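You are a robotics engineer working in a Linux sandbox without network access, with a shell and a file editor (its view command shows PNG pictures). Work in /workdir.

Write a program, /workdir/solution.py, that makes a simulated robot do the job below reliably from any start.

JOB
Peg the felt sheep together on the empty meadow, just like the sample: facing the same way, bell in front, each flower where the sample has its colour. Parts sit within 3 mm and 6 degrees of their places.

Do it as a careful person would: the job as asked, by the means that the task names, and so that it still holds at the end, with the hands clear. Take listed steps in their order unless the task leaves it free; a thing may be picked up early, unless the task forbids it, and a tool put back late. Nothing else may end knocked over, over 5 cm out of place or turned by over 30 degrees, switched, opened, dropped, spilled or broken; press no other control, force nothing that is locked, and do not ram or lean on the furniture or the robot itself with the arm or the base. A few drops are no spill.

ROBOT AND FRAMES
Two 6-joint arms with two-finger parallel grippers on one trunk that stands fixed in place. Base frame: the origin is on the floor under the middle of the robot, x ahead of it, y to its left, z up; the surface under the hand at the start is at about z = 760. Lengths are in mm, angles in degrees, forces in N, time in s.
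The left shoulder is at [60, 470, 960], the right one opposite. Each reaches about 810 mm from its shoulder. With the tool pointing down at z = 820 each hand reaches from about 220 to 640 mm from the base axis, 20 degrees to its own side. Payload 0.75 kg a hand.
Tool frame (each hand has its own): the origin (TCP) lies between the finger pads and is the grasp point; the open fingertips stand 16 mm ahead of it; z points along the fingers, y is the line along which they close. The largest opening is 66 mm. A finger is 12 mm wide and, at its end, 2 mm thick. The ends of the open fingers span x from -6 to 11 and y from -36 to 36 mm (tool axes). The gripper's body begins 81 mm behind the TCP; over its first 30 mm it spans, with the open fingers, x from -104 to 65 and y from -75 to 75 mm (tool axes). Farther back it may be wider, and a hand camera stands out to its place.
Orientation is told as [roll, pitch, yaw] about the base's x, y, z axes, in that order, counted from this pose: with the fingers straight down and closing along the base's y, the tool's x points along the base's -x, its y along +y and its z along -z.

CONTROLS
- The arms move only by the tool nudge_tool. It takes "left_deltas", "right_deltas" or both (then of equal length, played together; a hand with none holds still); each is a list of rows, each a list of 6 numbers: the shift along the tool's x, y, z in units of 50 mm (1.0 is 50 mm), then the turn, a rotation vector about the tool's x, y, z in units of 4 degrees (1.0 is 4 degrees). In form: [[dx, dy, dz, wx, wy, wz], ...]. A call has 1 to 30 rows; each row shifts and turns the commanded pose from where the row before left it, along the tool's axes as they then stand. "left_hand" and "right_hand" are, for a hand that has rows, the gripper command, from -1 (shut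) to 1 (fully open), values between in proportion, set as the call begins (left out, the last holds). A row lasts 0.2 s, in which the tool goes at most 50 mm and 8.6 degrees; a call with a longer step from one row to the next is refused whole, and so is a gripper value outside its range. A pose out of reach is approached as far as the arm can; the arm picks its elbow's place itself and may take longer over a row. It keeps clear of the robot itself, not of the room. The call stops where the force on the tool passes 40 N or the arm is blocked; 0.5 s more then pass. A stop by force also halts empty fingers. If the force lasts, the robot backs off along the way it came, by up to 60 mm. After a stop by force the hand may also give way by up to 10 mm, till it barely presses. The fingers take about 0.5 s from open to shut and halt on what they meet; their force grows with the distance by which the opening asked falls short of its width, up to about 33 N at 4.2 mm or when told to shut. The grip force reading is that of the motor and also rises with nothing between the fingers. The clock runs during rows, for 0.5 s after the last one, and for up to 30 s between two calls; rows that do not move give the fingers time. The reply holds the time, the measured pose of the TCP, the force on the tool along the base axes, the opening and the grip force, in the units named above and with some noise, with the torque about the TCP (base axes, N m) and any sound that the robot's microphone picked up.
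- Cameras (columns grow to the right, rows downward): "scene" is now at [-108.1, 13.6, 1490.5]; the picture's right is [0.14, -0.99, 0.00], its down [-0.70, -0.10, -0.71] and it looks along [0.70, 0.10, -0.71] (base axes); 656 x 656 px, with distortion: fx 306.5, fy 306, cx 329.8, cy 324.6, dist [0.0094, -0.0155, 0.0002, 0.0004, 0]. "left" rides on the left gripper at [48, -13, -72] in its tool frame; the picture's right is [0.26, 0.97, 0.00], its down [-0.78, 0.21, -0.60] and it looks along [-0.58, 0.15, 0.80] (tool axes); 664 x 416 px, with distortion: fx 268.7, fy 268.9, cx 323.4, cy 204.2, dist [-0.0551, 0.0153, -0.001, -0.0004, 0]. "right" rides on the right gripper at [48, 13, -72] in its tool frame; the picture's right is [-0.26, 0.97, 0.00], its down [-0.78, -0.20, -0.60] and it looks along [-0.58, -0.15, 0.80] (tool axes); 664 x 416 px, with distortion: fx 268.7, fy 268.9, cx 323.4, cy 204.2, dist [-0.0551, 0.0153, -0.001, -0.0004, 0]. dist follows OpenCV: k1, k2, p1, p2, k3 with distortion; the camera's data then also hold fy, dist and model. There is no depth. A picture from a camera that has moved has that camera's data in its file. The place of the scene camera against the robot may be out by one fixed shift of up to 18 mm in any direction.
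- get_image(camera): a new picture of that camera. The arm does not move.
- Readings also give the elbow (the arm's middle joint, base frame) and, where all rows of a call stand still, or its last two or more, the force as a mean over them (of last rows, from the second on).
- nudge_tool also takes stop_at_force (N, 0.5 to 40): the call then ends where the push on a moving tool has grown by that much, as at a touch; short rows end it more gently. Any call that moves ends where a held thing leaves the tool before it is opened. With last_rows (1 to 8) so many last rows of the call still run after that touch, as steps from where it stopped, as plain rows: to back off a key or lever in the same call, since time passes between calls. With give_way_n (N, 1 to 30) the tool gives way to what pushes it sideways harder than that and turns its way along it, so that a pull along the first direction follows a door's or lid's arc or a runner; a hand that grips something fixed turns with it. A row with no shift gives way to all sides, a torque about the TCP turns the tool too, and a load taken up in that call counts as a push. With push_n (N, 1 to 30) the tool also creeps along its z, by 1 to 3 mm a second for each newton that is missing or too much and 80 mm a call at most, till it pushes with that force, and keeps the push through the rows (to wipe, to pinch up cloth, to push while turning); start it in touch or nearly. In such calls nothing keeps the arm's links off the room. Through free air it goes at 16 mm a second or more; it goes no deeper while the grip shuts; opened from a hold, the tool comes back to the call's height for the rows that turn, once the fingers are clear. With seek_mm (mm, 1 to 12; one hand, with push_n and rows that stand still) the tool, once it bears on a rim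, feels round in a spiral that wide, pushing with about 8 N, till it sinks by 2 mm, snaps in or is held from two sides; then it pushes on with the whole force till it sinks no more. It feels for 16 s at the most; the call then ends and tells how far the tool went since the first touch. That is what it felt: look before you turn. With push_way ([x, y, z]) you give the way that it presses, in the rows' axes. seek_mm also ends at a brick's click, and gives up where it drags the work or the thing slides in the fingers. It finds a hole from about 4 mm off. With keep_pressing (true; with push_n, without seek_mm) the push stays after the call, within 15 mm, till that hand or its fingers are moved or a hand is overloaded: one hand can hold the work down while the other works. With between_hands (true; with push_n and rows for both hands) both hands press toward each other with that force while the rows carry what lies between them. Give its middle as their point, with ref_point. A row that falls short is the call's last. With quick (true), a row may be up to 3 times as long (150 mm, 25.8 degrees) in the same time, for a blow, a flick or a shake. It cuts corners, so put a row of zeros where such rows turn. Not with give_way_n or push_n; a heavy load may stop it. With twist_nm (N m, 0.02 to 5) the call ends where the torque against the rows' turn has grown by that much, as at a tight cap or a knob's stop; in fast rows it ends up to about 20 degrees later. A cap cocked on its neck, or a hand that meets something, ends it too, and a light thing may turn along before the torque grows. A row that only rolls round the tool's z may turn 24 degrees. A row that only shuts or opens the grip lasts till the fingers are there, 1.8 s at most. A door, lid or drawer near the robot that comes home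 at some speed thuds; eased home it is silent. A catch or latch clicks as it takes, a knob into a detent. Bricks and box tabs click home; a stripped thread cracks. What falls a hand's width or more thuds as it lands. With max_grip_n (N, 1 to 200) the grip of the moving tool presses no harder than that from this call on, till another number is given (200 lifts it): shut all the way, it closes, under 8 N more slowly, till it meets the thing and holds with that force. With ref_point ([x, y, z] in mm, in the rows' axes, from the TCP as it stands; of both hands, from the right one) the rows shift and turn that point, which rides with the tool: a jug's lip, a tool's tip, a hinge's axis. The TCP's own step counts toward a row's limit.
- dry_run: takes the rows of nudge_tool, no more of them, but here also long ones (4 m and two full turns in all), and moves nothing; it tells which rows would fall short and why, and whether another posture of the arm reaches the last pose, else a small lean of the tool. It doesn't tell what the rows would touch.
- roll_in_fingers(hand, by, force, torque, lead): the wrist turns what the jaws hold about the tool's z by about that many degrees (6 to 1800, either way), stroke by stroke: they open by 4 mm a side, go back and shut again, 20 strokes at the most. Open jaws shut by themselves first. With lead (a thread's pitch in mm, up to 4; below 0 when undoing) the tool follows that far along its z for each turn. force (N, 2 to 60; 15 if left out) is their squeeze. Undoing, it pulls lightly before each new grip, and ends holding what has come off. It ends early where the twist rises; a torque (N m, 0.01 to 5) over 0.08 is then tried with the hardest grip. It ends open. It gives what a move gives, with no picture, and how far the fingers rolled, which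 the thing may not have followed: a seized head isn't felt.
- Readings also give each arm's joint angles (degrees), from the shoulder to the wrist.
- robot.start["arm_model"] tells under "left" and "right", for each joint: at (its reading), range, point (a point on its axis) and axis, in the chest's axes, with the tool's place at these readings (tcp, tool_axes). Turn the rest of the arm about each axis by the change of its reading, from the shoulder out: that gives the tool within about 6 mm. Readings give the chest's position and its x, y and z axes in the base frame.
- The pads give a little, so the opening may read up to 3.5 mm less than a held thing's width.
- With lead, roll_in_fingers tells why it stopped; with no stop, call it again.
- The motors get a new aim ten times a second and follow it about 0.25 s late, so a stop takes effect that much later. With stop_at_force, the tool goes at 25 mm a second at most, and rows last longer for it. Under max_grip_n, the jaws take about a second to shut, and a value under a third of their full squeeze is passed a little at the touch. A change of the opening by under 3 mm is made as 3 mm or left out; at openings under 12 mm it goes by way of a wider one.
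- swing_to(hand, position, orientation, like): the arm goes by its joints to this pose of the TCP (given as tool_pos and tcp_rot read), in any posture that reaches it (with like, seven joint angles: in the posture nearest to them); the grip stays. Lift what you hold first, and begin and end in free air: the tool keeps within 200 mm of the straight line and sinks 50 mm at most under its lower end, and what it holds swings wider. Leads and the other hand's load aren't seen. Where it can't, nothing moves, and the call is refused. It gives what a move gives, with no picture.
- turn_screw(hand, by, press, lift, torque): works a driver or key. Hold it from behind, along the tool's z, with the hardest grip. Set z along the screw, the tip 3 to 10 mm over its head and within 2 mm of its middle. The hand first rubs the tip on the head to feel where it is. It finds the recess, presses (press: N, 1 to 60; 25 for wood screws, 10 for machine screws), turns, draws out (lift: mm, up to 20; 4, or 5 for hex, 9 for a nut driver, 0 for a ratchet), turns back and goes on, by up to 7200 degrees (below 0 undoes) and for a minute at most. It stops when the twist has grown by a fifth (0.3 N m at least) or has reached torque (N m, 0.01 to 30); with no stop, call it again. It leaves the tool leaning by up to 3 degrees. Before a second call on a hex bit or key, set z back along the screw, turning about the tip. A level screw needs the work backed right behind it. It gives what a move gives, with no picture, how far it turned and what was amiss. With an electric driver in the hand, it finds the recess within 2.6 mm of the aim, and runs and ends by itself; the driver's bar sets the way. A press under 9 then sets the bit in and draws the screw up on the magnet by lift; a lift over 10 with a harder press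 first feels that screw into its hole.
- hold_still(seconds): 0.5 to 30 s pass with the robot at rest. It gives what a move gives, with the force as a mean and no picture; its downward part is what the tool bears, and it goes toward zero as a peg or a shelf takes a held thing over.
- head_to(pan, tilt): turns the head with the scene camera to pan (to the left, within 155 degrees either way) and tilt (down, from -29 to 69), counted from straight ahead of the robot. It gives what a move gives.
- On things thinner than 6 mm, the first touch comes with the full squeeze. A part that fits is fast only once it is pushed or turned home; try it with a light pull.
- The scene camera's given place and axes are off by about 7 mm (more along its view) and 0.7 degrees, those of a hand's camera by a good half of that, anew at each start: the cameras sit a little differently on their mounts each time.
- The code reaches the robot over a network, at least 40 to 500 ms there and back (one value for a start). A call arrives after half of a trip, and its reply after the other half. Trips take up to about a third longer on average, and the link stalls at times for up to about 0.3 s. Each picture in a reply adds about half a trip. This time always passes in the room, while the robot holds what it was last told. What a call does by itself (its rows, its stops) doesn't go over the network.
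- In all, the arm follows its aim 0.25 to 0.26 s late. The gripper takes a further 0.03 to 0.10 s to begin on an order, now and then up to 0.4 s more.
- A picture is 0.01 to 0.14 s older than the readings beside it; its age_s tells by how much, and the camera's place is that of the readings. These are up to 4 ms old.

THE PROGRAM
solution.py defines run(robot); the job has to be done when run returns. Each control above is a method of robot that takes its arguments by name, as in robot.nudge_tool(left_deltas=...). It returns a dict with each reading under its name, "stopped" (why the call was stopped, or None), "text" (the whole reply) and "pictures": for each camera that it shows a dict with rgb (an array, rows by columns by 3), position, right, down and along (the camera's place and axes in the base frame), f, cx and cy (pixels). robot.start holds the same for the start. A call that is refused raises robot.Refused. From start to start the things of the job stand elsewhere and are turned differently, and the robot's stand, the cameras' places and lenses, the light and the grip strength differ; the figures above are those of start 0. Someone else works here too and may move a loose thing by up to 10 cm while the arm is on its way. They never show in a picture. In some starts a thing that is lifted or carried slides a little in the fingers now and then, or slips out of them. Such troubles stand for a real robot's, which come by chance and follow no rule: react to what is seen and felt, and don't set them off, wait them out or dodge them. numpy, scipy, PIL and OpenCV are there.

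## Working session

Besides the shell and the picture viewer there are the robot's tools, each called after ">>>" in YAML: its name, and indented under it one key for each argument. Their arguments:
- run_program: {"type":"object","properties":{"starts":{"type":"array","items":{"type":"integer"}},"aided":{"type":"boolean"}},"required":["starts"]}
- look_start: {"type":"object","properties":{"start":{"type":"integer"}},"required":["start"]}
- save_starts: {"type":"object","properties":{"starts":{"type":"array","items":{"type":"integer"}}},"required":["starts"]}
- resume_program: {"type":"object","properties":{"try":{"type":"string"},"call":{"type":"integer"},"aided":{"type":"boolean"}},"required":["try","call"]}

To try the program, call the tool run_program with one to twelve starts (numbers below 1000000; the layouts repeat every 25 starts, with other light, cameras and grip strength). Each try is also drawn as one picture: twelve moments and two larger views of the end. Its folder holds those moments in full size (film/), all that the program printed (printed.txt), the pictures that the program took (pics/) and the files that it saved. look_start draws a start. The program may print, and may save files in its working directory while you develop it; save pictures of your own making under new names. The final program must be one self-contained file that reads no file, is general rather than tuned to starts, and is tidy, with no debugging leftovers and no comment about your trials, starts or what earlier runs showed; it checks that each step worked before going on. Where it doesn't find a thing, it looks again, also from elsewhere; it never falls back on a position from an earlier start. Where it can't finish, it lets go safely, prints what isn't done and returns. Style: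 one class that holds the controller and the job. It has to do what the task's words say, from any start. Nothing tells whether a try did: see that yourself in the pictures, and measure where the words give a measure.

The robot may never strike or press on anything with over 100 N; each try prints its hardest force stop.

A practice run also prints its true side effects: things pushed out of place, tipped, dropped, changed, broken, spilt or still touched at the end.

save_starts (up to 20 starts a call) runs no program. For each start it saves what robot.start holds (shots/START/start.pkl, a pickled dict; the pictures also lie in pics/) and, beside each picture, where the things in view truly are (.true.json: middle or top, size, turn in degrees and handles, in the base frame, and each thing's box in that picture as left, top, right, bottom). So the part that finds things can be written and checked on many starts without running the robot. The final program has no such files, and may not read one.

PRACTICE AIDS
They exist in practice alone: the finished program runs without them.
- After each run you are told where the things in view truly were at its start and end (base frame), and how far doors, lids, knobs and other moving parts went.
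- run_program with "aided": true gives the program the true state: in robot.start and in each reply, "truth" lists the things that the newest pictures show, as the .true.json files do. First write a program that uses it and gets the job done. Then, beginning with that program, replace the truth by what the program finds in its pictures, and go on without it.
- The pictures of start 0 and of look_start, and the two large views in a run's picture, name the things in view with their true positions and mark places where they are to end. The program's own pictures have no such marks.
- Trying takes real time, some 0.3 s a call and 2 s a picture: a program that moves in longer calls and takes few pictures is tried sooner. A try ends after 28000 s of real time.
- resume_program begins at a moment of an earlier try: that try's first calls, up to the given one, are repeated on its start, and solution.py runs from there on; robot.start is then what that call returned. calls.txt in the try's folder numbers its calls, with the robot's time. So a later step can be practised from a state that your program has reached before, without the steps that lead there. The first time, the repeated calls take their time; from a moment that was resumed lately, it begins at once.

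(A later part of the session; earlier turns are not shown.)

```bash
cd /workdir; cat src/e_motion.py src/f_survey.py
```

```text
# ---------------------------------------------------------------- the robot and its job

GRIP_FRAME = shift(3.1, 0.0, -0.7)
CAMERA_MOUNT = {"left": twist([45.4, -13, -71.5, -31.15, -23.97, 72.42]),
                "right": twist([45.4, 13, -71.5, -25.68, -33.37, 100.78])}
JOINT_SAG = np.array([0.0, -0.65, 0.3, 0.0, 0.0, 0.0])
JOINT_FRICTION = np.array([0.37, 0.8, 0.4, 0.12, 0.12, 0.15])
OFFSET_DOUBT = np.array([2.0, 0.7, 0.7, 2.5, 2.5, 2.5])
LEVEL_DOUBT = (5, 5, 0.01, 0.01, 0.01, 8)
SURVEY_HEIGHT = 940.0
STANCES = [(0, 5, 0, 330, 140), (0, 35, 0, 260, 0), (40, 22, 30, 280, 0), (-40, 22, -30, 280, 0),
           (0, 15, 70, 310, 60), (0, 15, -70, 310, 60)]
SURE, LIKELY = 0.43, 0.31
RESTS_ON = {"body": ("leg",), "collar": ("body",), "head": ("collar", "body"), "ear": ("head",)}
MOST_LEAN, HOVER = 63.0, 35.0
OPEN_PLAY, RELEASE_PLAY = 11.0, 6.0
HOP, DETOUR = 2.5, 7.0
FINE_JOINTS = [1, 3, 4]
TRAVEL_HEIGHTS = (860.0, 900.0, 945.0, 990.0, 1040.0)
DODGES = np.array([[0, 0, 0, 0, 0, 0], [-8, -1, 0, 0, 0, 0], [0, -9, 16, 0, -7, 0], [-16, -7, 10, 0, -3, 0]], float)
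CAMERA_TURNS = np.array([pointing(azimuth, lean, spin) for azimuth in range(0, 360, 15)
                         for lean in (2, 15, 28, 40, 52) for spin in (-80, -40, 0, 40, 80, 180)])


class Trouble(Exception):
    """A step did not work."""


class SheepBuilder:
    """The controller of the two arms and the job that they do."""

    def __init__(self, robot):
        self.robot = robot
        self.arms = {hand: arm_geometry(robot.start, hand) for hand in HANDS}
        self.ground, self.rack = Thing(part=None), Thing(part=None)
        self.seats, self.loose, self.fixtures, self.table = [], [], [], []
        self.last_spot = np.array([450.0, 0.0, TABLE])
        self.note(robot.start)
        for hand, arm in self.arms.items():
            arm.offsets, arm.mount, arm.holds = np.zeros(6), CAMERA_MOUNT[hand], None
            arm.aim, arm.sag = read_pose(robot.start, hand), JOINT_SAG.copy()

    # ------------------------------------------------------------ the arms

    def note(self, reply):
        for hand, arm in self.arms.items():
            arm.joints = read_joints(arm, reply, hand)
            arm.opening = reply[hand + "_gripper_width"]
            if getattr(arm, "holds", None):
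                arm.holds.pose = self.tool_at(hand) @ arm.holds.in_hand

    def tool_at(self, hand, joints=None):
        """Where the point between the fingers truly is at these readings."""
        arm = self.arms[hand]
        return forward(arm, (arm.joints if joints is None else joints) + arm.offsets)[2] @ GRIP_FRAME

    def joints_for(self, hand, poses):
        arm = self.arms[hand]
        return inverse(arm, poses @ inv(GRIP_FRAME)) - arm.offsets

    def strain(self, hand, poses):
        """Grows as the arm nears a limit or a singular posture; infinite where it cannot go."""
        joints = self.joints_for(hand, poses)
        low, high = self.arms[hand].range.T
        room = np.minimum(joints - np.maximum(low + 6, [-99, -99, 24, -125, 12, -999]),
                          np.minimum(high - 6, [99, 99, 150, 125, 999, 999]) - joints)
        with np.errstate(invalid="ignore"):
            return np.where(np.all(room > 0, -1), np.sum(ramp(room, 20, 0) ** 2, -1), np.inf)

    def limbs(self, hand, joints=None):
        """The gripper and the forearm as things."""
        arm = self.arms[hand]
        joints = arm.joints if joints is None else joints
        return [place(gripper(round(arm.opening * 2) / 2), self.tool_at(hand, joints)),
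                place(FOREARM, forward(arm, joints + arm.offsets)[1])]

    def obstacles(self, *but):
        """Points on everything that stands on the table."""
        but += tuple(arm.holds for arm in self.arms.values())
        return np.concatenate([np.zeros((0, 3))] + [cloud(thing) for thing in self.things if thing not in but])

    def other_arm(self, hand):
        held = self.arms[OTHER[hand]].holds
        return np.concatenate([cloud(limb) for limb in self.limbs(OTHER[hand]) + [held] * bool(held)])

    def room(self, hand, joints, points, enough=40.0):
        """How far the arm and what it holds stay from these points and from the table."""
        limbs, held = self.limbs(hand, joints), self.arms[hand].holds
        if held:
            limbs.append(place(held.shape, limbs[0].pose @ held.in_hand))
        return min(min(clearance(limb.shape, limb.pose, points, enough), lowest(limb.shape, limb.pose) - TABLE)
                   for limb in limbs)

    # ------------------------------------------------------------ moving

    def follow(self, hand, path, pace=30.0, opening=None, free=True, **options):
        """Drive the joints along a path.

        Each joint is aimed beyond its goal by what its sag and friction hold back, and is then left in the middle
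        of its friction. In free air, what a joint falls short by corrects its sag."""
        arm = self.arms[hand]
        path = np.vstack([arm.joints, path])
        way, aims = np.zeros(6), []
        for before, after in zip(path, path[1:]):
            way = np.where(np.abs(after - before) > 0.004, np.sign(after - before), way)
            aims.append(after + arm.sag + way * JOINT_FRICTION)
        rows, aim = [], arm.aim
        for goal in forward(arm, aims + aims[-1:] * 3 + [path[-1] + arm.sag])[2]:
            step = difference(goal, aim)
            count = int(max(norm(step[:3]) / pace, norm(step[3:]) / 7.5)) + 1
            for pose in [blend(aim, goal, (k + 1) / count) for k in range(count)]:
                rows.append((untwist(inv(aim) @ pose) / [50, 50, 50, 4, 4, 4]).tolist())
                aim = pose
        if opening is not None:
            options[hand + "_hand"] = float(np.clip(2 * opening / FULL_OPEN - 1, -1, 1))
        for first in range(0, len(rows), 30):
            reply = self.robot.nudge_tool(**{hand + "_deltas": rows[first:first + 30]}, **options)
            self.note(reply)
            if reply["stopped"]:
                arm.aim = read_pose(reply, hand)
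                raise Trouble(f"the {hand} arm was stopped: {reply['stopped']}")
        arm.aim = aim
        if free:
            arm.sag += np.clip(path[-1] - arm.joints, -0.8, 0.8) * (0.6 if np.ptp(path, axis=0).max() > 3 else
                                                                    [0.8, 0.5, 0.8, 0.3, 0.3, 0.3])

    def line(self, hand, start, goal, pace):
        step = difference(goal, start)
        count = int(max(norm(step[:3]), 3 * norm(step[3:])) / pace) + 1
        return self.joints_for(hand, np.array([blend(start, goal, (k + 1) / count) for k in range(count)]))

    def straight(self, hand, pose, pace=6.0, **options):
        """Move the tool along a straight line, at so many mm a row."""
        path = self.line(hand, self.tool_at(hand), pose, pace)
        if not np.isfinite(path).all():
            raise Trouble(f"the {hand} arm cannot reach")
        self.follow(hand, path, **options)

    def edge(self, hand, point, targets, **options):
        """Lead a point of the tool through nearby targets by the shoulder and the wrist alone.

        The other joints stay stuck in their friction, so they add no error."""
        joints, path = self.arms[hand].joints, []
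        for target in targets:
            for _ in range(2):
                here, *moved = carry(self.tool_at(hand, joints + np.r_[np.zeros((1, 6)), 0.01 * np.eye(6)[FINE_JOINTS]]),
                                     [point])[:, 0]
                joints = joints + np.linalg.solve((moved - here).T / 0.01, target - here) @ np.eye(6)[FINE_JOINTS]
            path.append(joints)
        self.follow(hand, path, **options)

    def routes(self, hand, goal):
        """Joint paths to a goal: straight if it is near, else over the work, ever higher and wider."""
        arm = self.arms[hand]

        def chain(*stops):
            return np.vstack([np.linspace(a, b, int(np.max(np.abs(b - a) / [2.2, 2, 3, 5, 5, 7])) + 2)[1:]
                              for a, b in zip(stops, stops[1:]) if np.any(a != b)] or [stops[0]])

        if norm((self.tool_at(hand, goal) - self.tool_at(hand))[:3, 3]) < 90:
            yield chain(arm.joints, goal)
        for dodge, height in itertools.product(DODGES, TRAVEL_HEIGHTS):
            level = np.vstack([arm.joints + dodge, chain(arm.joints + dodge, goal + dodge)])
            reach = self.tool_at(hand, level)[:, :3, 3] - arm.shoulder
            rise = np.arcsin((height - arm.shoulder[2]) / norm(reach)) - np.arcsin(reach[:, 2] / norm(reach))
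            high = level - np.outer(np.degrees(np.maximum(rise, 0)), [0, 1, 0, 0, 0, 0])
            yield np.vstack([chain(arm.joints, level[0], high[0])[:-1], high, chain(high[-1], level[-1], goal)])

    def free_route(self, hand, goal, points, margin=22.0):
        """The first route that keeps the margin, or less near its ends where those have less."""
        ends = [self.arms[hand].joints, goal]
        rooms = [self.room(hand, end, points, margin) - 3 for end in ends]
        for path in self.routes(hand, goal):
            spots = self.tool_at(hand, path)[:, :3, 3]
            needed = np.min([room + 0.1 * norm(spots - self.tool_at(hand, end)[:3, 3])
                             for room, end in zip(rooms, ends)] + [np.full(len(path), margin)], 0)
            if all(self.room(hand, joints, points, margin) >= need for joints, need in zip(path, needed)):
                return path
        return None

    def travel(self, hand, pose, opening=None):
        """Go to a pose through free air; the other arm makes way if it must and its hand is empty."""
        goal = self.joints_for(hand, pose)
        if not np.isfinite(goal).all():
            raise Trouble(f"the {hand} arm cannot reach")
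        other = self.other_arm(hand)
        path = self.free_route(hand, goal, np.r_[self.obstacles(), other]) if self.room(hand, goal, other) > 20 else None
        if path is None and not self.arms[OTHER[hand]].holds:
            self.park(OTHER[hand])
            path = self.free_route(hand, goal, self.obstacles())
        if path is None:
            raise Trouble(f"the {hand} arm has no free way")
        self.follow(hand, path, 45.0, opening)

    def park(self, hand):
        side = 1 if hand == "left" else -1
        goal = self.joints_for(hand, shift(330, 350 * side, 1030) @ pointing(-25 * side, 10))
        if np.abs(goal - self.arms[hand].joints).max() > 4:
            points = np.r_[self.obstacles(), self.other_arm(hand)]
            path = self.free_route(hand, goal, points)
            if path is None:
                path = max(self.routes(hand, goal), key=lambda way: min(self.room(hand, at, points) for at in way[2:]))
            self.follow(hand, path, 45.0)

    def grip(self, hand, opening, **options):
        """Open or shut the fingers with the arm at rest."""
        options[hand + "_hand"] = float(np.clip(2 * opening / FULL_OPEN - 1, -1, 1))
        self.note(self.robot.nudge_tool(**{hand + "_deltas": [[0.0] * 6] * 6}, **options))

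    # ------------------------------------------------------------ looking

    def look(self, hand):
        view = make_view(self.robot.get_image(camera=hand)["pictures"][hand], np.eye(4))
        view.hand, view.joints, view.others = hand, self.arms[hand].joints, self.limbs(OTHER[hand])
        view.own = self.limbs(hand)[0].shape[:4]
        return self.aimed(view)

    def aimed(self, view):
        """Give a view its camera's pose and the fingers that block it, as the arm is now known."""
        tool = self.tool_at(view.hand, view.joints)
        view.pose, view.fingers = tool @ self.arms[view.hand].mount, [place(view.own, tool)] + view.others
        return view

    def viewpoint(self, hand, sights, distance, penalty, seen=()):
        """A pose from which the hand's camera has a clear view of these points, and its cost.

        The penalty rates the direction from the points to the camera; the seen things do not count as in the way."""
        arm, target = self.arms[hand], np.mean(sights, 0)
        poses, costs = [], []
        for angle, farther in itertools.product((14, 32, 48), (1.0, 1.25, 1.55)):
            back = CAMERA_TURNS[:, :3, :3] @ turn("y", -angle)[:3, 2] * -1
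            pose = CAMERA_TURNS.copy()
            pose[:, :3, 3] = target + back * distance * farther - pose[:, :3, :3] @ arm.mount[:3, 3]
            effort = np.abs(np.nan_to_num(self.joints_for(hand, pose)) - arm.joints)[:, 3:].sum(1) / 500
            poses.append(pose)
            costs.append(self.strain(hand, pose) + penalty(back) + 1.5 * (farther - 1) + effort)
        poses, costs = np.concatenate(poses), np.concatenate(costs)
        costs[lowest(gripper(FULL_OPEN), poses) < TABLE + 40] = np.inf
        points, other = self.obstacles(), self.other_arm(hand)
        screens = [thing for thing in self.things if thing not in seen] + self.limbs(OTHER[hand])
        best = (None, np.inf)
        for k in np.argsort(costs)[:400]:
            if costs[k] >= best[1]:
                break
            joints, eye = self.joints_for(hand, poses[k]), carry(poses[k], arm.mount[:3, 3])
            if self.room(hand, joints, other, 30) >= 30 and self.room(hand, joints, points, 20) >= 20:
                cost = costs[k] + 4 * hidden(eye, sights, screens + [place(gripper(FULL_OPEN)[:4], poses[k])]).mean()
                if cost < best[1] and self.free_route(hand, joints, np.r_[points, other]) is not None:
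                    best = (poses[k], cost)
        return best

    # ------------------------------------------------------------ taking stock

    def stance(self, hand, target, swing, lean, spin, distance, back):
        """A pose high above the work from which the hand's camera takes in the target and what is round it."""
        arm, side = self.arms[hand], 1 if hand == "left" else -1
        outward = heading(target - arm.shoulder)
        pose = pointing(outward + swing * side, lean, spin * side)
        pose[:3, 3] = target - [back, 0, 0] - pose[:3, :3] @ (turn("y", -22)[:3, 2] * distance + arm.mount[:3, 3])
        pose[2, 3] += max(0, SURVEY_HEIGHT - lowest(gripper(FULL_OPEN), pose))
        poses = np.array([shift(*turn("z", outward)[:3, 0] * -step) @ pose for step in range(0, 400, 10)])
        return poses[np.argmin(np.maximum(self.strain(hand, poses), 0.9))]

    def overview(self, target, stances):
        views = []
        for hand in HANDS:
            self.park(OTHER[hand])
            for stance in stances:
                self.travel(hand, self.stance(hand, target, *stance), FULL_OPEN)
                views.append(self.look(hand))
        return views

    def rough_meadows(self):
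        """Rough poses of what may be the empty meadow, as the head sees it from one way after another."""
        for pan, tilt in ((0, 45), (25, 50), (-25, 50), (0, 30)):
            for hand in HANDS:
                self.park(hand)
            self.robot.head_to(pan=pan, tilt=tilt)
            picture = self.robot.get_image(camera="scene")["pictures"]["scene"]
            for patch in green_patches(make_view(picture, given_camera(picture)))[:1]:
                yield patch.pose

    def find_mount(self, hand, views):
        """Where the hand's camera sits, from the fingers in its pictures."""
        rig = Record(doubt=np.array([6, 6, 6, 0.4, 0.4, 0.4]), poses=lambda state: len(views) * [
            shift(*state[:3]) @ CAMERA_MOUNT[hand] @ twist(np.r_[0, 0, 0, state[3:]])])
        for view in views:
            view.pose, view.fingers = CAMERA_MOUNT[hand], []
        fit(views, [place(views[0].own, np.eye(4), [1e-3] * 6)], searches=(40, 25, 12, 6, 3, 2), rig=rig)
        self.arms[hand].mount = views[0].pose

    def calibrate(self, views, things, searches, others=()):
        """Fit these things together with the errors of the joint readings."""
        begin = np.concatenate([self.arms[hand].offsets for hand in HANDS])

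        def poses(state):
            for hand, offsets in zip(HANDS, (begin + state).reshape(2, 6)):
                self.arms[hand].offsets = offsets
            return [self.aimed(view).pose for view in views]

        fit(views, things, others, searches, Record(doubt=np.tile(OFFSET_DOUBT, 2), poses=poses))

    def calibrate_on_meadow(self, views, rough):
        """Calibrate cameras and arms; the meadow's rim is fitted first, then its holes either way round."""
        for hand, arm in self.arms.items():
            arm.offsets = np.zeros(6)
            self.find_mount(hand, [view for view in views if view.hand == hand])
        rim = place(MEADOW[:2], rough, (30, 30, 0.01, 0.01, 0.01, 15))
        self.calibrate(views, [rim], (45, 30, 18, 10, 5))
        tries = [place(MEADOW, rim.pose @ turn("z", angle), LEVEL_DOUBT) for angle in (0, 180)]
        for meadow in tries:
            fit(views, [meadow], searches=(5, 3))
        self.ground.part = max(tries, key=lambda thing: thing.match)
        self.calibrate(views, [self.ground.part], (4, 2.5))
        return self.ground.part.match > 0.7

    def read_sample(self, views):
        """Learn from the sample which colour goes where and which way the sheep faces."""
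        spots = [spots_of(views, colour, TABLE + 43, 10)[:3] for colour in COLOURS]
        fits = [(*align(FLOWER_HOLES, [seen[k] for k in order]), [COLOURS[k] for k in order])
                for seen in itertools.product(*spots) for order in itertools.permutations(range(4))]
        pose, errors, colours = min(fits, key=lambda found: found[1].max(), default=(None, np.array([np.inf]), None))
        if errors.max() > 4:
            return False
        ground = Thing(part=place(MEADOW, pose))
        ways = [sheep_seats(ground, colours, facing) for facing in (0, 180)]
        heads = np.array([[carry(seat_pose(seat), KINDS["head"].middle) for seat in seats if seat.kind == "head"]
                          for seats in ways])
        facing = int(np.argmax(vote(views, "black", heads)))
        things = [ground.part] + [place(SHAPES[seat.kind], seat_pose(seat)) for seat in ways[facing]]
        points = carry(inv(pose), np.concatenate([cloud(thing)[::5] for thing in things]))
        self.fixtures = [place([piece(points[ConvexHull(points).vertices], None, like="sample")], pose)]
        self.seats = sheep_seats(self.ground, colours, 180 * facing)
        return True

    def begin(self):
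        """Find the meadow, calibrate the arms on it and read the sample."""
        for rough in self.rough_meadows():
            views = self.overview(carry(rough, [0, 0, MEADOW_TOP]), STANCES)
            if self.calibrate_on_meadow(views, rough):
                break
        else:
            raise Trouble("the empty meadow is not in sight")
        for offset in ((130, -130, 0), (130, 130, 0), None):
            if self.read_sample(views):
                return views
            if offset:
                views += self.overview(self.ground.part.pose[:3, 3] + offset, STANCES[1:4])
        raise Trouble("the sample is not in sight")

    @property
    def built(self):
        return [seat.part for seat in [self.ground] + self.seats if seat.part]

    @property
    def things(self):
        return self.built + self.loose + self.fixtures + [self.rack.part] * bool(self.rack.part)

    def scene_round(self, point, *but, reach=190):
        return [thing for thing in self.things if thing not in but and norm(thing.pose[:2, 3] - point[:2]) < reach
                + 100 * (thing is self.rack.part)]

    def level_at(self, spot):
        """The height of the table, the rack or the meadow at a spot."""
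        for support, top in ((self.rack.part, RACK_TOP), (self.ground.part, MEADOW_TOP)):
            if support and clearance(support.shape, support.pose, [[spot[0], spot[1], TABLE + 7]]) < 0:
                return TABLE + top
        return TABLE

    def move_built(self, pose):
        """Let the meadow, and all that stands on it, go to this pose."""
        motion = pose @ inv(self.ground.part.pose)
        for thing in self.built:
            thing.pose = motion @ thing.pose

    def refind_meadow(self, views):
        old = self.ground.part.pose
        shape = merged(self.built, old)
        found = recognise(best_views(views, carry(old, [0, 0, 20]), []), shape, [old], [], doubt=LEVEL_DOUBT, reach=15)
        if found.rating < SURE:
            for spot in [spot for spot in spots_of(views, "grass", TABLE + MEADOW_TOP, 55)[:3]
                         if norm(spot - self.fixtures[0].pose[:3, 3]) > 90]:
                poses = [shift(*spot[:2], TABLE) @ turn("z", yaw) for yaw in range(0, 360, 15)]
                found = max(found, recognise(best_views(views, spot, []), shape, poses, [], doubt=LEVEL_DOUBT, reach=35),
                            key=lambda thing: thing.rating)
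        if found.rating > LIKELY:
            self.move_built(found.pose)

    def check_seats(self, views):
        """See which parts are in their seats; one that sits badly counts as loose."""
        for seat in reversed(self.seats):
            later = self.seats[self.seats.index(seat) + 1:]
            if seat.part and not any(other.part and seat.kind in RESTS_ON.get(other.kind, ()) for other in later):
                old, seat.part = seat.part, None
                poses = [old.pose] + [shift(z=z) @ old.pose for z in (5, 10)]
                part = self.recognise_part(views, seat.kind, poses, seat_floor(seat), (3, 3, 3, 4, 4, 4), 4)
                if part.rating > LIKELY:
                    distance, angle = seat_error(seat, part.pose)
                    if distance < 3.5 and angle < 9:
                        seat.part = old
                    else:
                        self.loose.append(part)

    def recognise_part(self, views, kind, poses, floor=-np.inf, doubt=(5, 5, 1.5, 2, 2, 12), reach=8):
        middle = carry(poses[0], KINDS[kind].middle)
        scene = self.scene_round(middle)
        part = recognise(best_views(views, middle, scene), SHAPES[kind], poses, scene, floor, doubt, reach)
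        part.kind = kind
        if part.rating and not self.unclaimed(carry(part.pose, KINDS[kind].middle)):
            part.rating = 0.0
        return part

    def unclaimed(self, point):
        return all(clearance(thing.shape, thing.pose, [point]) > 2 for thing in self.things)

    def wanted(self, kind):
        return (sum(seat.kind == kind and not seat.part for seat in self.seats)
                - sum(part.kind == kind for part in self.loose))

    def find_loose(self, views, kind, fallen):
        """Add the missing parts of a kind that rest in the usual way, or in any way and on anything."""
        info, found = KINDS[kind], []
        racked = kind in RACKED and not fallen
        tilts, doubt = (info.usual + info.fallen, (5, 5, 4, 12, 12, 12)) if fallen else (info.usual, (5, 5, 1.5, 2, 2, 12))
        heights = np.unique([round(carry(resting(kind, [tilt], np.zeros(2), 0, 360)[0], info.middle)[2] / 8) * 8
                             for tilt in tilts])
        for level, height in itertools.product((TABLE, TABLE + RACK_TOP, TABLE + MEADOW_TOP) if fallen else
                                               (TABLE + RACK_FLOOR * racked,), heights):
            spots = [spot for spot in spots_of(views, info.stuff, level + height, info.radius)
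                     if self.unclaimed(spot) and (not fallen or self.level_at(spot) == level)]
            for spot in spots[:self.wanted(kind) + 3]:
                if self.wanted(kind) > 0:
                    poses = [pose for pose in resting(kind, tilts, spot, level)
                             if abs(carry(pose, info.middle)[2] - spot[2]) < 6]
                    part = self.recognise_part(views, kind, poses, TABLE + RACK_TOP + 2 if racked else -np.inf,
                                               doubt, info.radius)
                    (self.loose if part.rating > SURE else found).append(part)
        for part in sorted(found, key=lambda part: -part.rating):
            if self.wanted(kind) > 0 and part.rating > LIKELY and self.unclaimed(carry(part.pose, info.middle)):
                self.loose.append(part)

    def find_rack(self):
        """The rack, from the legs and flowers that stand in it."""
        racked = [part for part in self.loose if part.kind in RACKED and np.isfinite(part.floor)]
        holes = [np.array(RACK_WIDE_HOLES if part.kind == "leg" else RACK_FLOWER_HOLES) for part in racked]
        spots = np.array([part.pose[:3, 3] for part in racked])
        best = []
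        for i, j in itertools.combinations(range(len(racked)), 2):
            for pair in itertools.product(holes[i], holes[j]):
                local = carry(inv(align(pair, spots[[i, j]])[0]), spots)[:, :2]
                matches = [(hole, spot) for mine, at, spot in zip(holes, local, spots) for hole in mine if norm(hole - at) < 3]
                best = max(best, matches, key=len)
        if len(best) > 4 or (len(best) > 2 and not self.rack.part):
            self.rack.part = place(RACK, align(*zip(*best))[0])

    def find_sign(self, views):
        for spot in [spot for spot in spots_of(views, "wool", TABLE + 14, 22) if self.unclaimed(spot)][:3]:
            poses = [shift(*spot[:2], TABLE) @ turn("z", yaw) for yaw in range(0, 180, 15)]
            sign = recognise(best_views(views, spot, self.things), SIGN, poses, self.things, reach=30)
            if sign.rating > LIKELY:
                self.fixtures[1:] = [sign]
                return

    def take_stock(self, views):
        """Find where everything is now, looking again from elsewhere while a part is missing."""
        middle = self.ground.part.pose[:3, 3]
        targets = [self.last_spot, middle + [-170, 0, 0], middle + [0, 200, 0], middle + [0, -200, 0]]
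        known, self.loose = self.loose, []
        self.refind_meadow(views)
        self.check_seats(views)
        for old in known:
            part = self.recognise_part(views, old.kind, [old.pose], old.floor, reach=5)
            if part.rating > SURE and self.wanted(old.kind) > 0:
                self.loose.append(part)
        while True:
            for fallen, kind in itertools.product((False, True), KINDS):
                if self.wanted(kind) > 0:
                    self.find_loose(views, kind, fallen)
                if kind == "leg":
                    self.find_rack()
            if not targets or not any(self.wanted(kind) > 0 for kind in KINDS):
                break
            views = views + self.overview(targets.pop(0), STANCES[1:4])
        if len(self.fixtures) < 2:
            self.find_sign(views)
        self.table += [thing.pose[:2, 3] for thing in self.things]
        return views
```

```bash
cd /workdir; cat src/g_plan.py; cat dev/e7.py; cat dev/p1.py; cat dev/logger.py; cat dev/mk.sh
```

```text
    # ------------------------------------------------------------ choosing grasps

    def reach_cost(self, hand, poses):
        """A quick cost of holding the tool at these poses and a little above them."""
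        flat, costs = poses.reshape(-1, 4, 4), np.full(poses.shape[:-2], np.inf).ravel()
        lean = angle_between(flat[:, :3, 2], np.array(DOWN))
        fair = np.flatnonzero(lean < MOST_LEAN)
        fair = fair[lowest(GRIPPER_BODY, flat[fair]) > TABLE + 5]
        costs[fair] = (self.strain(hand, flat[fair]) + 0.5 * self.strain(hand, shift(z=HOVER) @ flat[fair])
                       + (lean[fair] / 50) ** 2)
        return costs.reshape(poses.shape[:-2])

    def surroundings(self, point, *but, also=()):
        """The things near a point, and points on them."""
        things = [thing for thing in self.scene_round(point, *but, reach=300)] + list(also)
        points = np.concatenate([cloud(thing) for thing in things])
        return Record(points=points[norm(points - point) < 230],
                      near=[thing for thing in things if clearance(thing.shape, thing.pose, [point], 45) < 45])

    def finger_gap(self, pose, opening, around):
        """How far the fingers stay from other things, and how far their tips stay from things and the table."""
        fingers = gripper(round(opening))[:4]
        tips = carry(pose, np.r_[fingers[0].points[:4], fingers[2].points[:4]])
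        return clearance(fingers, pose, around.points, 6), min(
            [tips[:, 2].min() - TABLE] + [clearance(thing.shape, thing.pose, tips, 6) for thing in around.near])

    def room_cost(self, pose, width, around, play=OPEN_PLAY):
        """What it costs that other things are near the gripper, holding this width at this pose and letting it go."""
        body = clearance(GRIPPER_BODY, pose, around.points, 15)
        if body < 4:
            return np.inf
        opening = min(width + play, FULL_OPEN)
        sides, tips = np.min([self.finger_gap(at, gap, around) for at, gap in (
            (pose, width - 2), (pose, opening), (shift(z=14) @ pose, opening))], 0)
        return np.inf if min(sides, tips) < 0.7 else 1.5 * (ramp(body, 15, 4) ** 2 + ramp(sides, 6, 0.7) ** 2)

    def seat_room_cost(self, pose, width, around, depth):
        """The same at a seat, where the part may be let go before it is all the way in."""
        for short in (0, depth * 0.25, depth * 0.5):
            cost = self.room_cost(shift(z=short) @ pose, width, around, RELEASE_PLAY)
            if np.isfinite(cost):
                return cost + 4 * short / depth
        return np.inf

    def grasp_costs(self, hand, kind, pose, room_cost, limit=260):
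        """What each grasp of a part at this pose costs; only the best by reach are looked into."""
        grasps = GRASPS[kind]
        tools = pose @ grasps.pose
        bounds, costs = self.reach_cost(hand, tools) + grasps.cost, np.full(len(tools), np.inf)
        for k in np.argsort(bounds)[:limit]:
            if np.isfinite(bounds[k]):
                costs[k] = bounds[k] + room_cost(tools[k], grasps.width[k])
        return costs

    def pick_costs(self, hand, part, pose):
        around = self.surroundings(pose[:3, 3], part)
        return self.grasp_costs(hand, part.kind, pose, lambda tool, width: self.room_cost(tool, width, around))

    def seat_costs(self, hand, seat, also=()):
        """What it costs to seat a part with each grasp, turned as its symmetry allows."""
        pose, grasps = seat_pose(seat), GRASPS[seat.kind]
        around = self.surroundings(pose[:3, 3], also=also)
        costs = self.grasp_costs(hand, seat.kind, pose,
                                 lambda tool, width: self.seat_room_cost(tool, width, around, seat.depth))
        best = np.full(grasps.family.max() + 1, np.inf)
        np.minimum.at(best, grasps.family, costs - grasps.cost)
        return best[grasps.family]

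    def order_of(self, seats):
        """An order in which the seats filled earlier are least in the way."""
        seats, order = list(seats), []
        while seats:
            stand_ins = [place(SHAPES[seat.kind], seat_pose(seat)) for seat in seats]
            costs = [min(self.seat_costs(hand, seat, [other for other in stand_ins if other is not own]).min()
                         for hand in HANDS) + 0.5 * (seat.kind != "leg") for seat, own in zip(seats, stand_ins)]
            order.insert(0, seats.pop(int(np.argmin(costs))))
        return order

    def rests_for(self, part):
        """Free places where a part can be put down on its way: poses on the table or the rack, and seats in the rack."""
        kind, rack, rests = part.kind, self.rack.part, []
        others = [thing for thing in self.things if thing is not part]
        if kind not in RACKED:
            table = ConvexHull(self.table).equations
            grid = np.stack(np.meshgrid(np.arange(200, 680, 30), np.arange(-330, 330, 30)), -1).reshape(-1, 2)
            grid = np.r_[grid[(grid @ table[:, :2].T + table[:, 2]).max(1) < -8], [carry(part.pose, KINDS[kind].middle)[:2]]]
            spots = [(spot, TABLE) for spot in grid]
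            spots += [(spot, TABLE + RACK_TOP) for spot in carry(rack.pose, [(x, 0, 0) for x in (75, 105, 135)])
                      ] if rack and kind in ("head", "collar") else []
            points = np.concatenate([cloud(thing) for thing in others])
            tilts = KINDS[kind].fallen if kind == "tuft" else KINDS[kind].usual[:1]
            for spot, level in spots:
                near = points[(norm(points[:, :2] - spot[:2]) < 70) & (points[:, 2] > level + 1)]
                if self.level_at(spot) == level and np.all(norm(near[:, :2] - spot[:2]) > KINDS[kind].radius + 10):
                    rests += [Record(pose=pose, seat=None, cost=0.0) for pose in resting(kind, tilts, spot, level, 15)
                              if clearance(SHAPES[kind], pose, near, 9) > 8]
        holes = RACK_WIDE_HOLES if kind in ("leg", "ear") else RACK_NARROW_HOLES if kind in COLOURS + ("tuft",) else []
        for hole, yaw in itertools.product(holes if rack else (), range(0, KINDS[kind].period or 1, 15)):
            seat = new_seat(kind, self.rack, shift(*hole, RACK_FLOOR + (kind == "ear")) @ turn("z", yaw), 9)
            if all(norm(thing.pose[:2, 3] - seat_pose(seat)[:2, 3]) > 30 for thing in self.loose if thing is not part):
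                rests.append(Record(pose=seat_pose(seat), seat=seat, cost=1.0))
        return rests

    def best_rest(self, part, holds, seat_costs):
        """The best way to put a part down so that it can be seated next: a hold, a rest and their cost.

        A hold is a hand, its tool's pose on the part, the width held and a cost. Where no rest leads on to the seat,
        one near the robot is best."""
        grasps, rests = GRASPS[part.kind], self.rests_for(part)
        if not rests or not holds:
            return None, None, np.inf
        poses = np.array([rest.pose for rest in rests])
        onward = [Record(hand=hand, pose=grasps.pose[k], width=grasps.width[k], cost=costs[k] + grasps.cost[k])
                  for hand, costs in seat_costs.items() for k in np.argsort(costs + grasps.cost)[:90 if KINDS[part.kind].period < 360 else 30]
                  if np.isfinite(costs[k])]
        bounds = [np.array([self.reach_cost(way.hand, poses @ way.pose) + way.cost for way in ways]
                           + [np.full(len(poses), np.inf)]).T for ways in (holds, onward)]
        nearer = DETOUR + norm(poses[:, :2, 3] - [330, 0]) / 60
        least = bounds[0].min(1) + np.minimum(bounds[1].min(1), nearer)
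        chosen, around = {}, functools.lru_cache(None)(lambda *spot: self.surroundings(np.array(spot), part))

        def extra(q):
            near = around(*np.round(carry(poses[q], KINDS[part.kind].middle), -1))
            (chosen[q], put), (_, pick) = (
                cheapest(bound[q], lambda k: self.room_cost(poses[q] @ ways[k].pose, ways[k].width, near), 8)
                for bound, ways in zip(bounds, (holds, onward)))
            return put + min(pick, nearer[q]) - least[q]

        q, cost = cheapest(least + [rest.cost for rest in rests], extra, 400)
        return (None, None, cost) if q is None else (holds[chosen[q]], rests[q], cost)

    def choose_grasp(self, seat):
        """The part, the hand and the grasp with which to begin filling a seat."""
        grasps, options = GRASPS[seat.kind], []
        seat_costs = {hand: self.seat_costs(hand, seat) for hand in HANDS}
        for part in [part for part in self.loose if part.kind == seat.kind]:
            if part.kind == "leg" and part.pose[2, 2] < 0.5 and part.pose[0, 2] * (1 - part.pose[2, 2] ** 2) - 9 * -part.pose[2, 2] < 0:
                part.pose = part.pose @ shift(z=56) @ turn("x", 180)
            holds = []
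            for hand in HANDS:
                costs = self.pick_costs(hand, part, part.pose) + part.__dict__.get("tried", {}).get(hand, 0)
                ways = [Record(hand=hand, part=part, index=k, pose=grasps.pose[k], width=grasps.width[k], cost=costs[k])
                        for k in np.argsort(costs) if np.isfinite(costs[k])]
                options += [(way.cost + seat_costs[hand][way.index], way, None) for way in ways]
                holds += ways[:40]
            if min([option[0] for option in options], default=np.inf) > HOP + 1.5:
                way, rest, cost = self.best_rest(part, holds, seat_costs)
                options.append((cost + HOP, way, rest))
        return min(options, key=lambda option: option[0], default=(np.inf, None, None))

def world(b,R,off=(-6,-2.5,0)):
    T=R.start['truth']; T=T['things'] if isinstance(T,dict) else T
    W={}
    for t in T:
        n=t['name'];kind=n.split()[0] if 'flower' in n else 'meadow' if 'meadow' in n else n.split()[-1]
        P=shift(*off)@shift(t['centre'][0],t['centre'][1],760 if kind=='ear' else t['foot_top_z'][0])@turn('z',t['yaw'])
        if kind=='ear': P=P@turn('z',-6.6)@shift(0,-15.5,0.6)@turn('x',-28.4)@turn('y',-12.6)
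        th=place(MEADOW if kind=='meadow' else SHAPES[kind],P,(5,5,1,1,1,6) if kind!='ear' else (5,5,3,4,5,6),776 if kind=='leg' or kind in COLOURS else -np.inf);th.kind=kind
        W.setdefault(kind,[]).append(th);b.things.append(th)
    p=[l.pose[:3,3] for l in W['leg']];r=place(RACK,shift(*((p[0]+p[1])/2-[0,0,4]))@turn('z',T[1]['yaw']));r.kind='rack';b.things.append(r);W['rack']=[r]
    return W
def look(b,h):
    v=b.look(h);v.index=sum(t.startswith('pic') for t,_ in b.robot.log)-1;return v
def others(b,*ex): return [t for t in b.things if t not in ex]
def force(b,h): return np.array(b.robot.last[h+'_force'])
def pick(b,h,part,g,width,squeeze=20):
    R=b.robot
    b.travel(h,shift(z=35)@part.pose@g@shift(z=-20),66)
    v=look(b,h);r=search(v,part,[part.pose],14,others(b,part))[0];part.pose=r.pose if r.score>0.03 else part.pose
    fit([v],[part],others(b,part));print('pick',part.kind,'match',round(part.match,2),part.count,part.moved,b.arms[h].joints);snap(R,'pick '+part.kind,[v],[part],others(b,part),carry(part.pose,part.pivot))
    tool=part.pose@g
    b.straight(h,shift(z=28)@tool,8,opening=min(66,width+14));b.straight(h,shift(z=4)@tool,5);print('  near',difference(b.tool_at(h),shift(z=4)@tool));b.edge(h,np.zeros(3),[tool[:3,3]])
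    before=b.tool_at(h);print('  at',difference(before,tool),force(b,h))
    for s in np.atleast_1d(squeeze):
        b.grip(h,0,max_grip_n=float(s));print('  width',s,b.arms[h].opening,R.last[h+'_grip_force'],difference(b.tool_at(h),before),force(b,h))
    part.in_hand=inv(before)@part.pose;part.in_hand=shift(y=-carry(part.in_hand,g[:3,3])[1])@part.in_hand;b.arms[h].holds=part;part.floor=-np.inf
    if b.arms[h].opening<width-2.5: part.shape=squashed(part.shape,g[:3,3],g[:3,1],(b.arms[h].opening+1)/width)
    part.width=width
    b.straight(h,shift(z=30)@b.tool_at(h),4,free=False);print('  lifted',b.arms[h].opening,force(b,h))
def measure(b,h,part,base,seat,depth,tag,move,tip=(0,0,0)):
    o=OTHER[h];R=b.robot
    mouth=carry(base[0].pose@seat@shift(z=depth),tip);t=carry(part.pose,tip)
    if move:
        side=b.tool_at(h)[:3,1]
        sights=np.r_[mouth+ring(7,z=1,count=6),t+ring(7,z=4,count=6),[t+[0,0,12]]]
        p,c=b.viewpoint(o,sights,140,lambda d:2*(1-np.abs(d@side))+3*np.abs(d[:,2]-.4),[part]+base)
        if p is None: print('  no viewpoint')
        else: b.travel(o,p,66);print('  observer',round(c,2),p[:3,3],b.arms[o].joints)
    views=[look(b,h),look(b,o)]
    part.doubt=np.array([1.5,1.5,1.5,4,4,4.]);whole=place([q for t in base for q in moved(t.shape,inv(base[0].pose)@t.pose,base,t)],base[0].pose,[4,4,3,1,1,2.]);whole.kind='base';p0=whole.pose
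    fit(views,[whole],others(b,*base),searches=(10,5),view_doubt=np.array([3,3,3,.4,.4,.4]))
    fit(views,[whole,part],others(b,part,*base),searches=(8,5,3,2),view_doubt=np.array([1.5,1.5,1.5,.3,.3,.3]))
    for t in base: t.pose=whole.pose@inv(p0)@t.pose
    if b.arms[h].holds: part.in_hand=inv(b.tool_at(h))@part.pose
    print('  measure',tag,'match',round(whole.match,2),whole.count,round(part.match,2),part.count,'base',untwist(inv(p0)@whole.pose),'part',part.moved,'rel',untwist(inv(base[0].pose@seat@shift(z=depth))@part.pose))
    snap(R,tag+' '+part.kind,views,[whole,part],others(b,part,*base),mouth+[0,0,8])
def moved(shape,pose,base,t):
    k=sum(len(x.shape) for x in base[:base.index(t)])
    return [piece(np.maximum(carry(pose,q.points),[-999,-999,20 if t.kind=='leg' else -999]),q.stuff,None if q.solid else pose[:3,:3]@q.facing,q.on+k,q.trust,q.like) for q in shape]
def insert(b,h,part,base,seat,depth,round_=False,tip=(0,0,0),deep=3.5):
    R=b.robot;tip=np.array(tip,float)
    def goal(z):
        G=base[0].pose@seat@shift(z=z)
        if round_: G=G@turn('z',heading((inv(G)@part.pose)[:2,0]))
        return G@inv(part.in_hand)
    b.travel(h,base[0].pose@seat@shift(z=depth+35)@inv(part.in_hand));b.straight(h,goal(depth+9))
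    measure(b,h,part,base,seat,depth,'first',True,tip)
    at=lambda z:carry(base[0].pose@seat@shift(z=depth+z),tip);now=lambda:carry(part.pose,tip)-at(0)
    ok=False
    for k in range(12):
        if k%4==0:
            b.straight(h,goal(depth+4),3);measure(b,h,part,base,seat,depth,'hover',False,tip)
        b.edge(h,carry(part.in_hand,tip),[at(2)]);e=now()
        b.edge(h,carry(part.in_hand,tip),[at(1),at(-1),at(-deep)],free=False);print('    hover',e,'peck',now(),force(b,h),b.arms[h].opening)
        if now()[2]<-deep+1.5: ok=True;break
    measure(b,h,part,base,seat,depth,'pecked',False,tip)
    if not ok: raise Trouble('not in')
    b.edge(h,carry(part.in_hand,tip),[at(z) for z in np.linspace(-deep-1,-depth-1,6)],free=False);print('  home',now(),force(b,h),b.arms[h].opening)
    b.arms[h].holds=None;b.grip(h,min(66,part.width+10));part.shape=SHAPES[part.kind]
    b.straight(h,shift(z=25)@b.tool_at(h)@shift(z=-15),6,free=False)
    part.pose=base[0].pose@seat@turn('z',heading((inv(base[0].pose@seat)@part.pose)[:2,0])*round_);part.floor=carry(base[0].pose@seat,[0,0,depth+2])[2] if part.kind in('leg','ear','tuft')+COLOURS else -np.inf
    measure(b,h,part,base,seat,depth,'left',False,tip)
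def run(robot):
    R=Logged(robot); b=SheepBuilder(R); cal5(b); W=world(b,R); M=W['meadow'][0]
    try:
        b.park('left');h='right'
        for leg,k in zip([W['leg'][i] for i in(3,2,1,0)],(1,3,0,2)):
            pick(b,h,leg,shift(z=46)@pointing(60+92,15),11)
            insert(b,h,leg,[M],shift(*LEG_HOLES[k],6),14,True)
        pick(b,h,W['yellow'][0],shift(z=39)@pointing(120,15),22,(3,5,8))
        insert(b,h,W['yellow'][0],[M],shift(*FLOWER_HOLES[0],7),13,True)
        B=W['body'][0];C=W['collar'][0];H=W['head'][0]
        pick(b,h,B,shift(0,0,27)@pointing(180,10),55,(5,10,20))
        b.travel(h,shift(430,-120,900)@pointing(90,10)@turn('y',0))
        for az in(0,):
            p,c=b.viewpoint('left',B.pose[:3,3]+ring(20,count=6),140,lambda d:3*np.abs(d[:,2]+.4),[B])
            if p is not None: b.travel('left',p,66);v=look(b,'left');snap(R,'under',[v],[B],[],B.pose[:3,3])
        b.park('left')
        insert(b,h,B,[M]+W['leg'],shift(8,14,51),11,deep=5)
        pick(b,h,C,shift(0,0,18)@pointing(145,5)@shift(z=0),30,(5,10))
        insert(b,h,C,[B],shift(NECK,0,45.5),25,deep=5)
        pick(b,h,H,shift(4,0,20)@pointing(180,10),36,(5,10,15))
        insert(b,h,H,[B,C],shift(NECK-10,0,54),16.5,tip=(10,0,0),deep=4)
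        h='left';b.park('right')
        for t,base,seat,d in((W['tuft'][0],[B],shift(TAIL,0,31),11.5),(W['tuft'][1],[H],shift(CROWN,0,22.5),12)):
            t.pose=shift(*t.pose[:3,3]);pick(b,h,t,shift(z=23)@pointing(-55,35),19.5,(3,6));insert(b,h,t,base,seat@turn('z',92),d,True)
        b.park('left');b.park('right')
    except Trouble as e: print('TROUBLE',e)
    finally: R.save()
exec(open('/workdir/dev/lib.py').read())
def lean(P): return angle_between(P[:3,2],np.array(DOWN))
for n in eval(sys.argv[1]):
    b=pickle.load(open(f'/tmp/b{n}.pkl','rb'));t0=time.time()
    order=b.order_of(b.seats[:8])+b.seats[8:];t1=time.time();line=f'{n}:'
    for seat in order:
        line+=f' | {seat.kind[:3]}'
        for hop in range(4):
            c,w,rest=b.choose_grasp(seat)
            if not np.isfinite(c): line+=' FAIL';p=[p for p in b.loose if p.kind==seat.kind][0];break
            p=w.part;line+=f' {w.hand[0].upper()}{lean(w.pose):.0f}'+('' if seat.kind!='ear' else 'ABCS'[0 if w.width==15.6 else 1 if w.width==29 else 2 if w.width==16.5 else 3])+f':{c:.1f}'
            if rest is None: break
            p.pose=rest.pose;line+='>hole' if rest.seat else '>'
        b.loose.remove(p);seat.part=p;p.pose=seat_pose(seat)
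    print(line,round(t1-t0),round(time.time()-t1),flush=True)


import pickle
np.set_printoptions(precision=2,suppress=True,linewidth=180)
def plain(t): return dict(pose=t.pose.copy(),floor=t.floor,shape=t.shape,kind=getattr(t,'kind',''))
def snap(R,tag,views,things,others,point): R.extra.append((tag,[dict(pose=v.pose.copy(),fingers=[plain(f) for f in v.fingers],index=v.index) for v in views],[plain(t) for t in things],[plain(t) for t in others],np.array(point)))
class Logged:
    def __init__(s,robot): s.r=robot; s.start=robot.start; s.Refused=robot.Refused; s.log=[]; s.tag=''; s.last=robot.start; s.extra=[]; s.truth=robot.start.get('truth')
    def __getattr__(s,name):
        def call(**kw):
            r=getattr(s.r,name)(**kw)
            if r.get('truth'): s.truth=r['truth']
            if name=='get_image': s.log.append(('pic '+s.tag,r))
            else:
                s.last=r; s.log.append((name,dict(r,args=kw)))
                if r.get('stopped'): print('   STOPPED',len(s.log),r['stopped'])
            return r
        return call
    def save(s): pickle.dump(s.log,open('log.pkl','wb')); pickle.dump(s.extra,open('extra.pkl','wb'))
CAL5={'left':([-0.52,0,0.31,2.16,0.58,0.39],[-10.99,0.04,4.29,0.34,0.32,-0.08],[48.5,-13,-72.2,-31.2,-24,72.4]),
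      'right':([-1.81,-0.08,0.4,3.2,2.85,0.94],[-3.38,5.59,-8.75,-0.09,-0.24,0.1],[48.5,12.8,-72.8,-25.7,-33.4,100.8])}
def cal5(b):
    for h,(q,m,n) in CAL5.items(): b.arms[h].offsets=np.array(q); b.arms[h].mount=shift(*m[:3])@twist(n)@twist([0,0,0]+m[3:])
#!/bin/bash
cd /workdir; cat src/*.py dev/logger.py $1 > solution.py; python3 -c "import ast;ast.parse(open('solution.py').read())"
```

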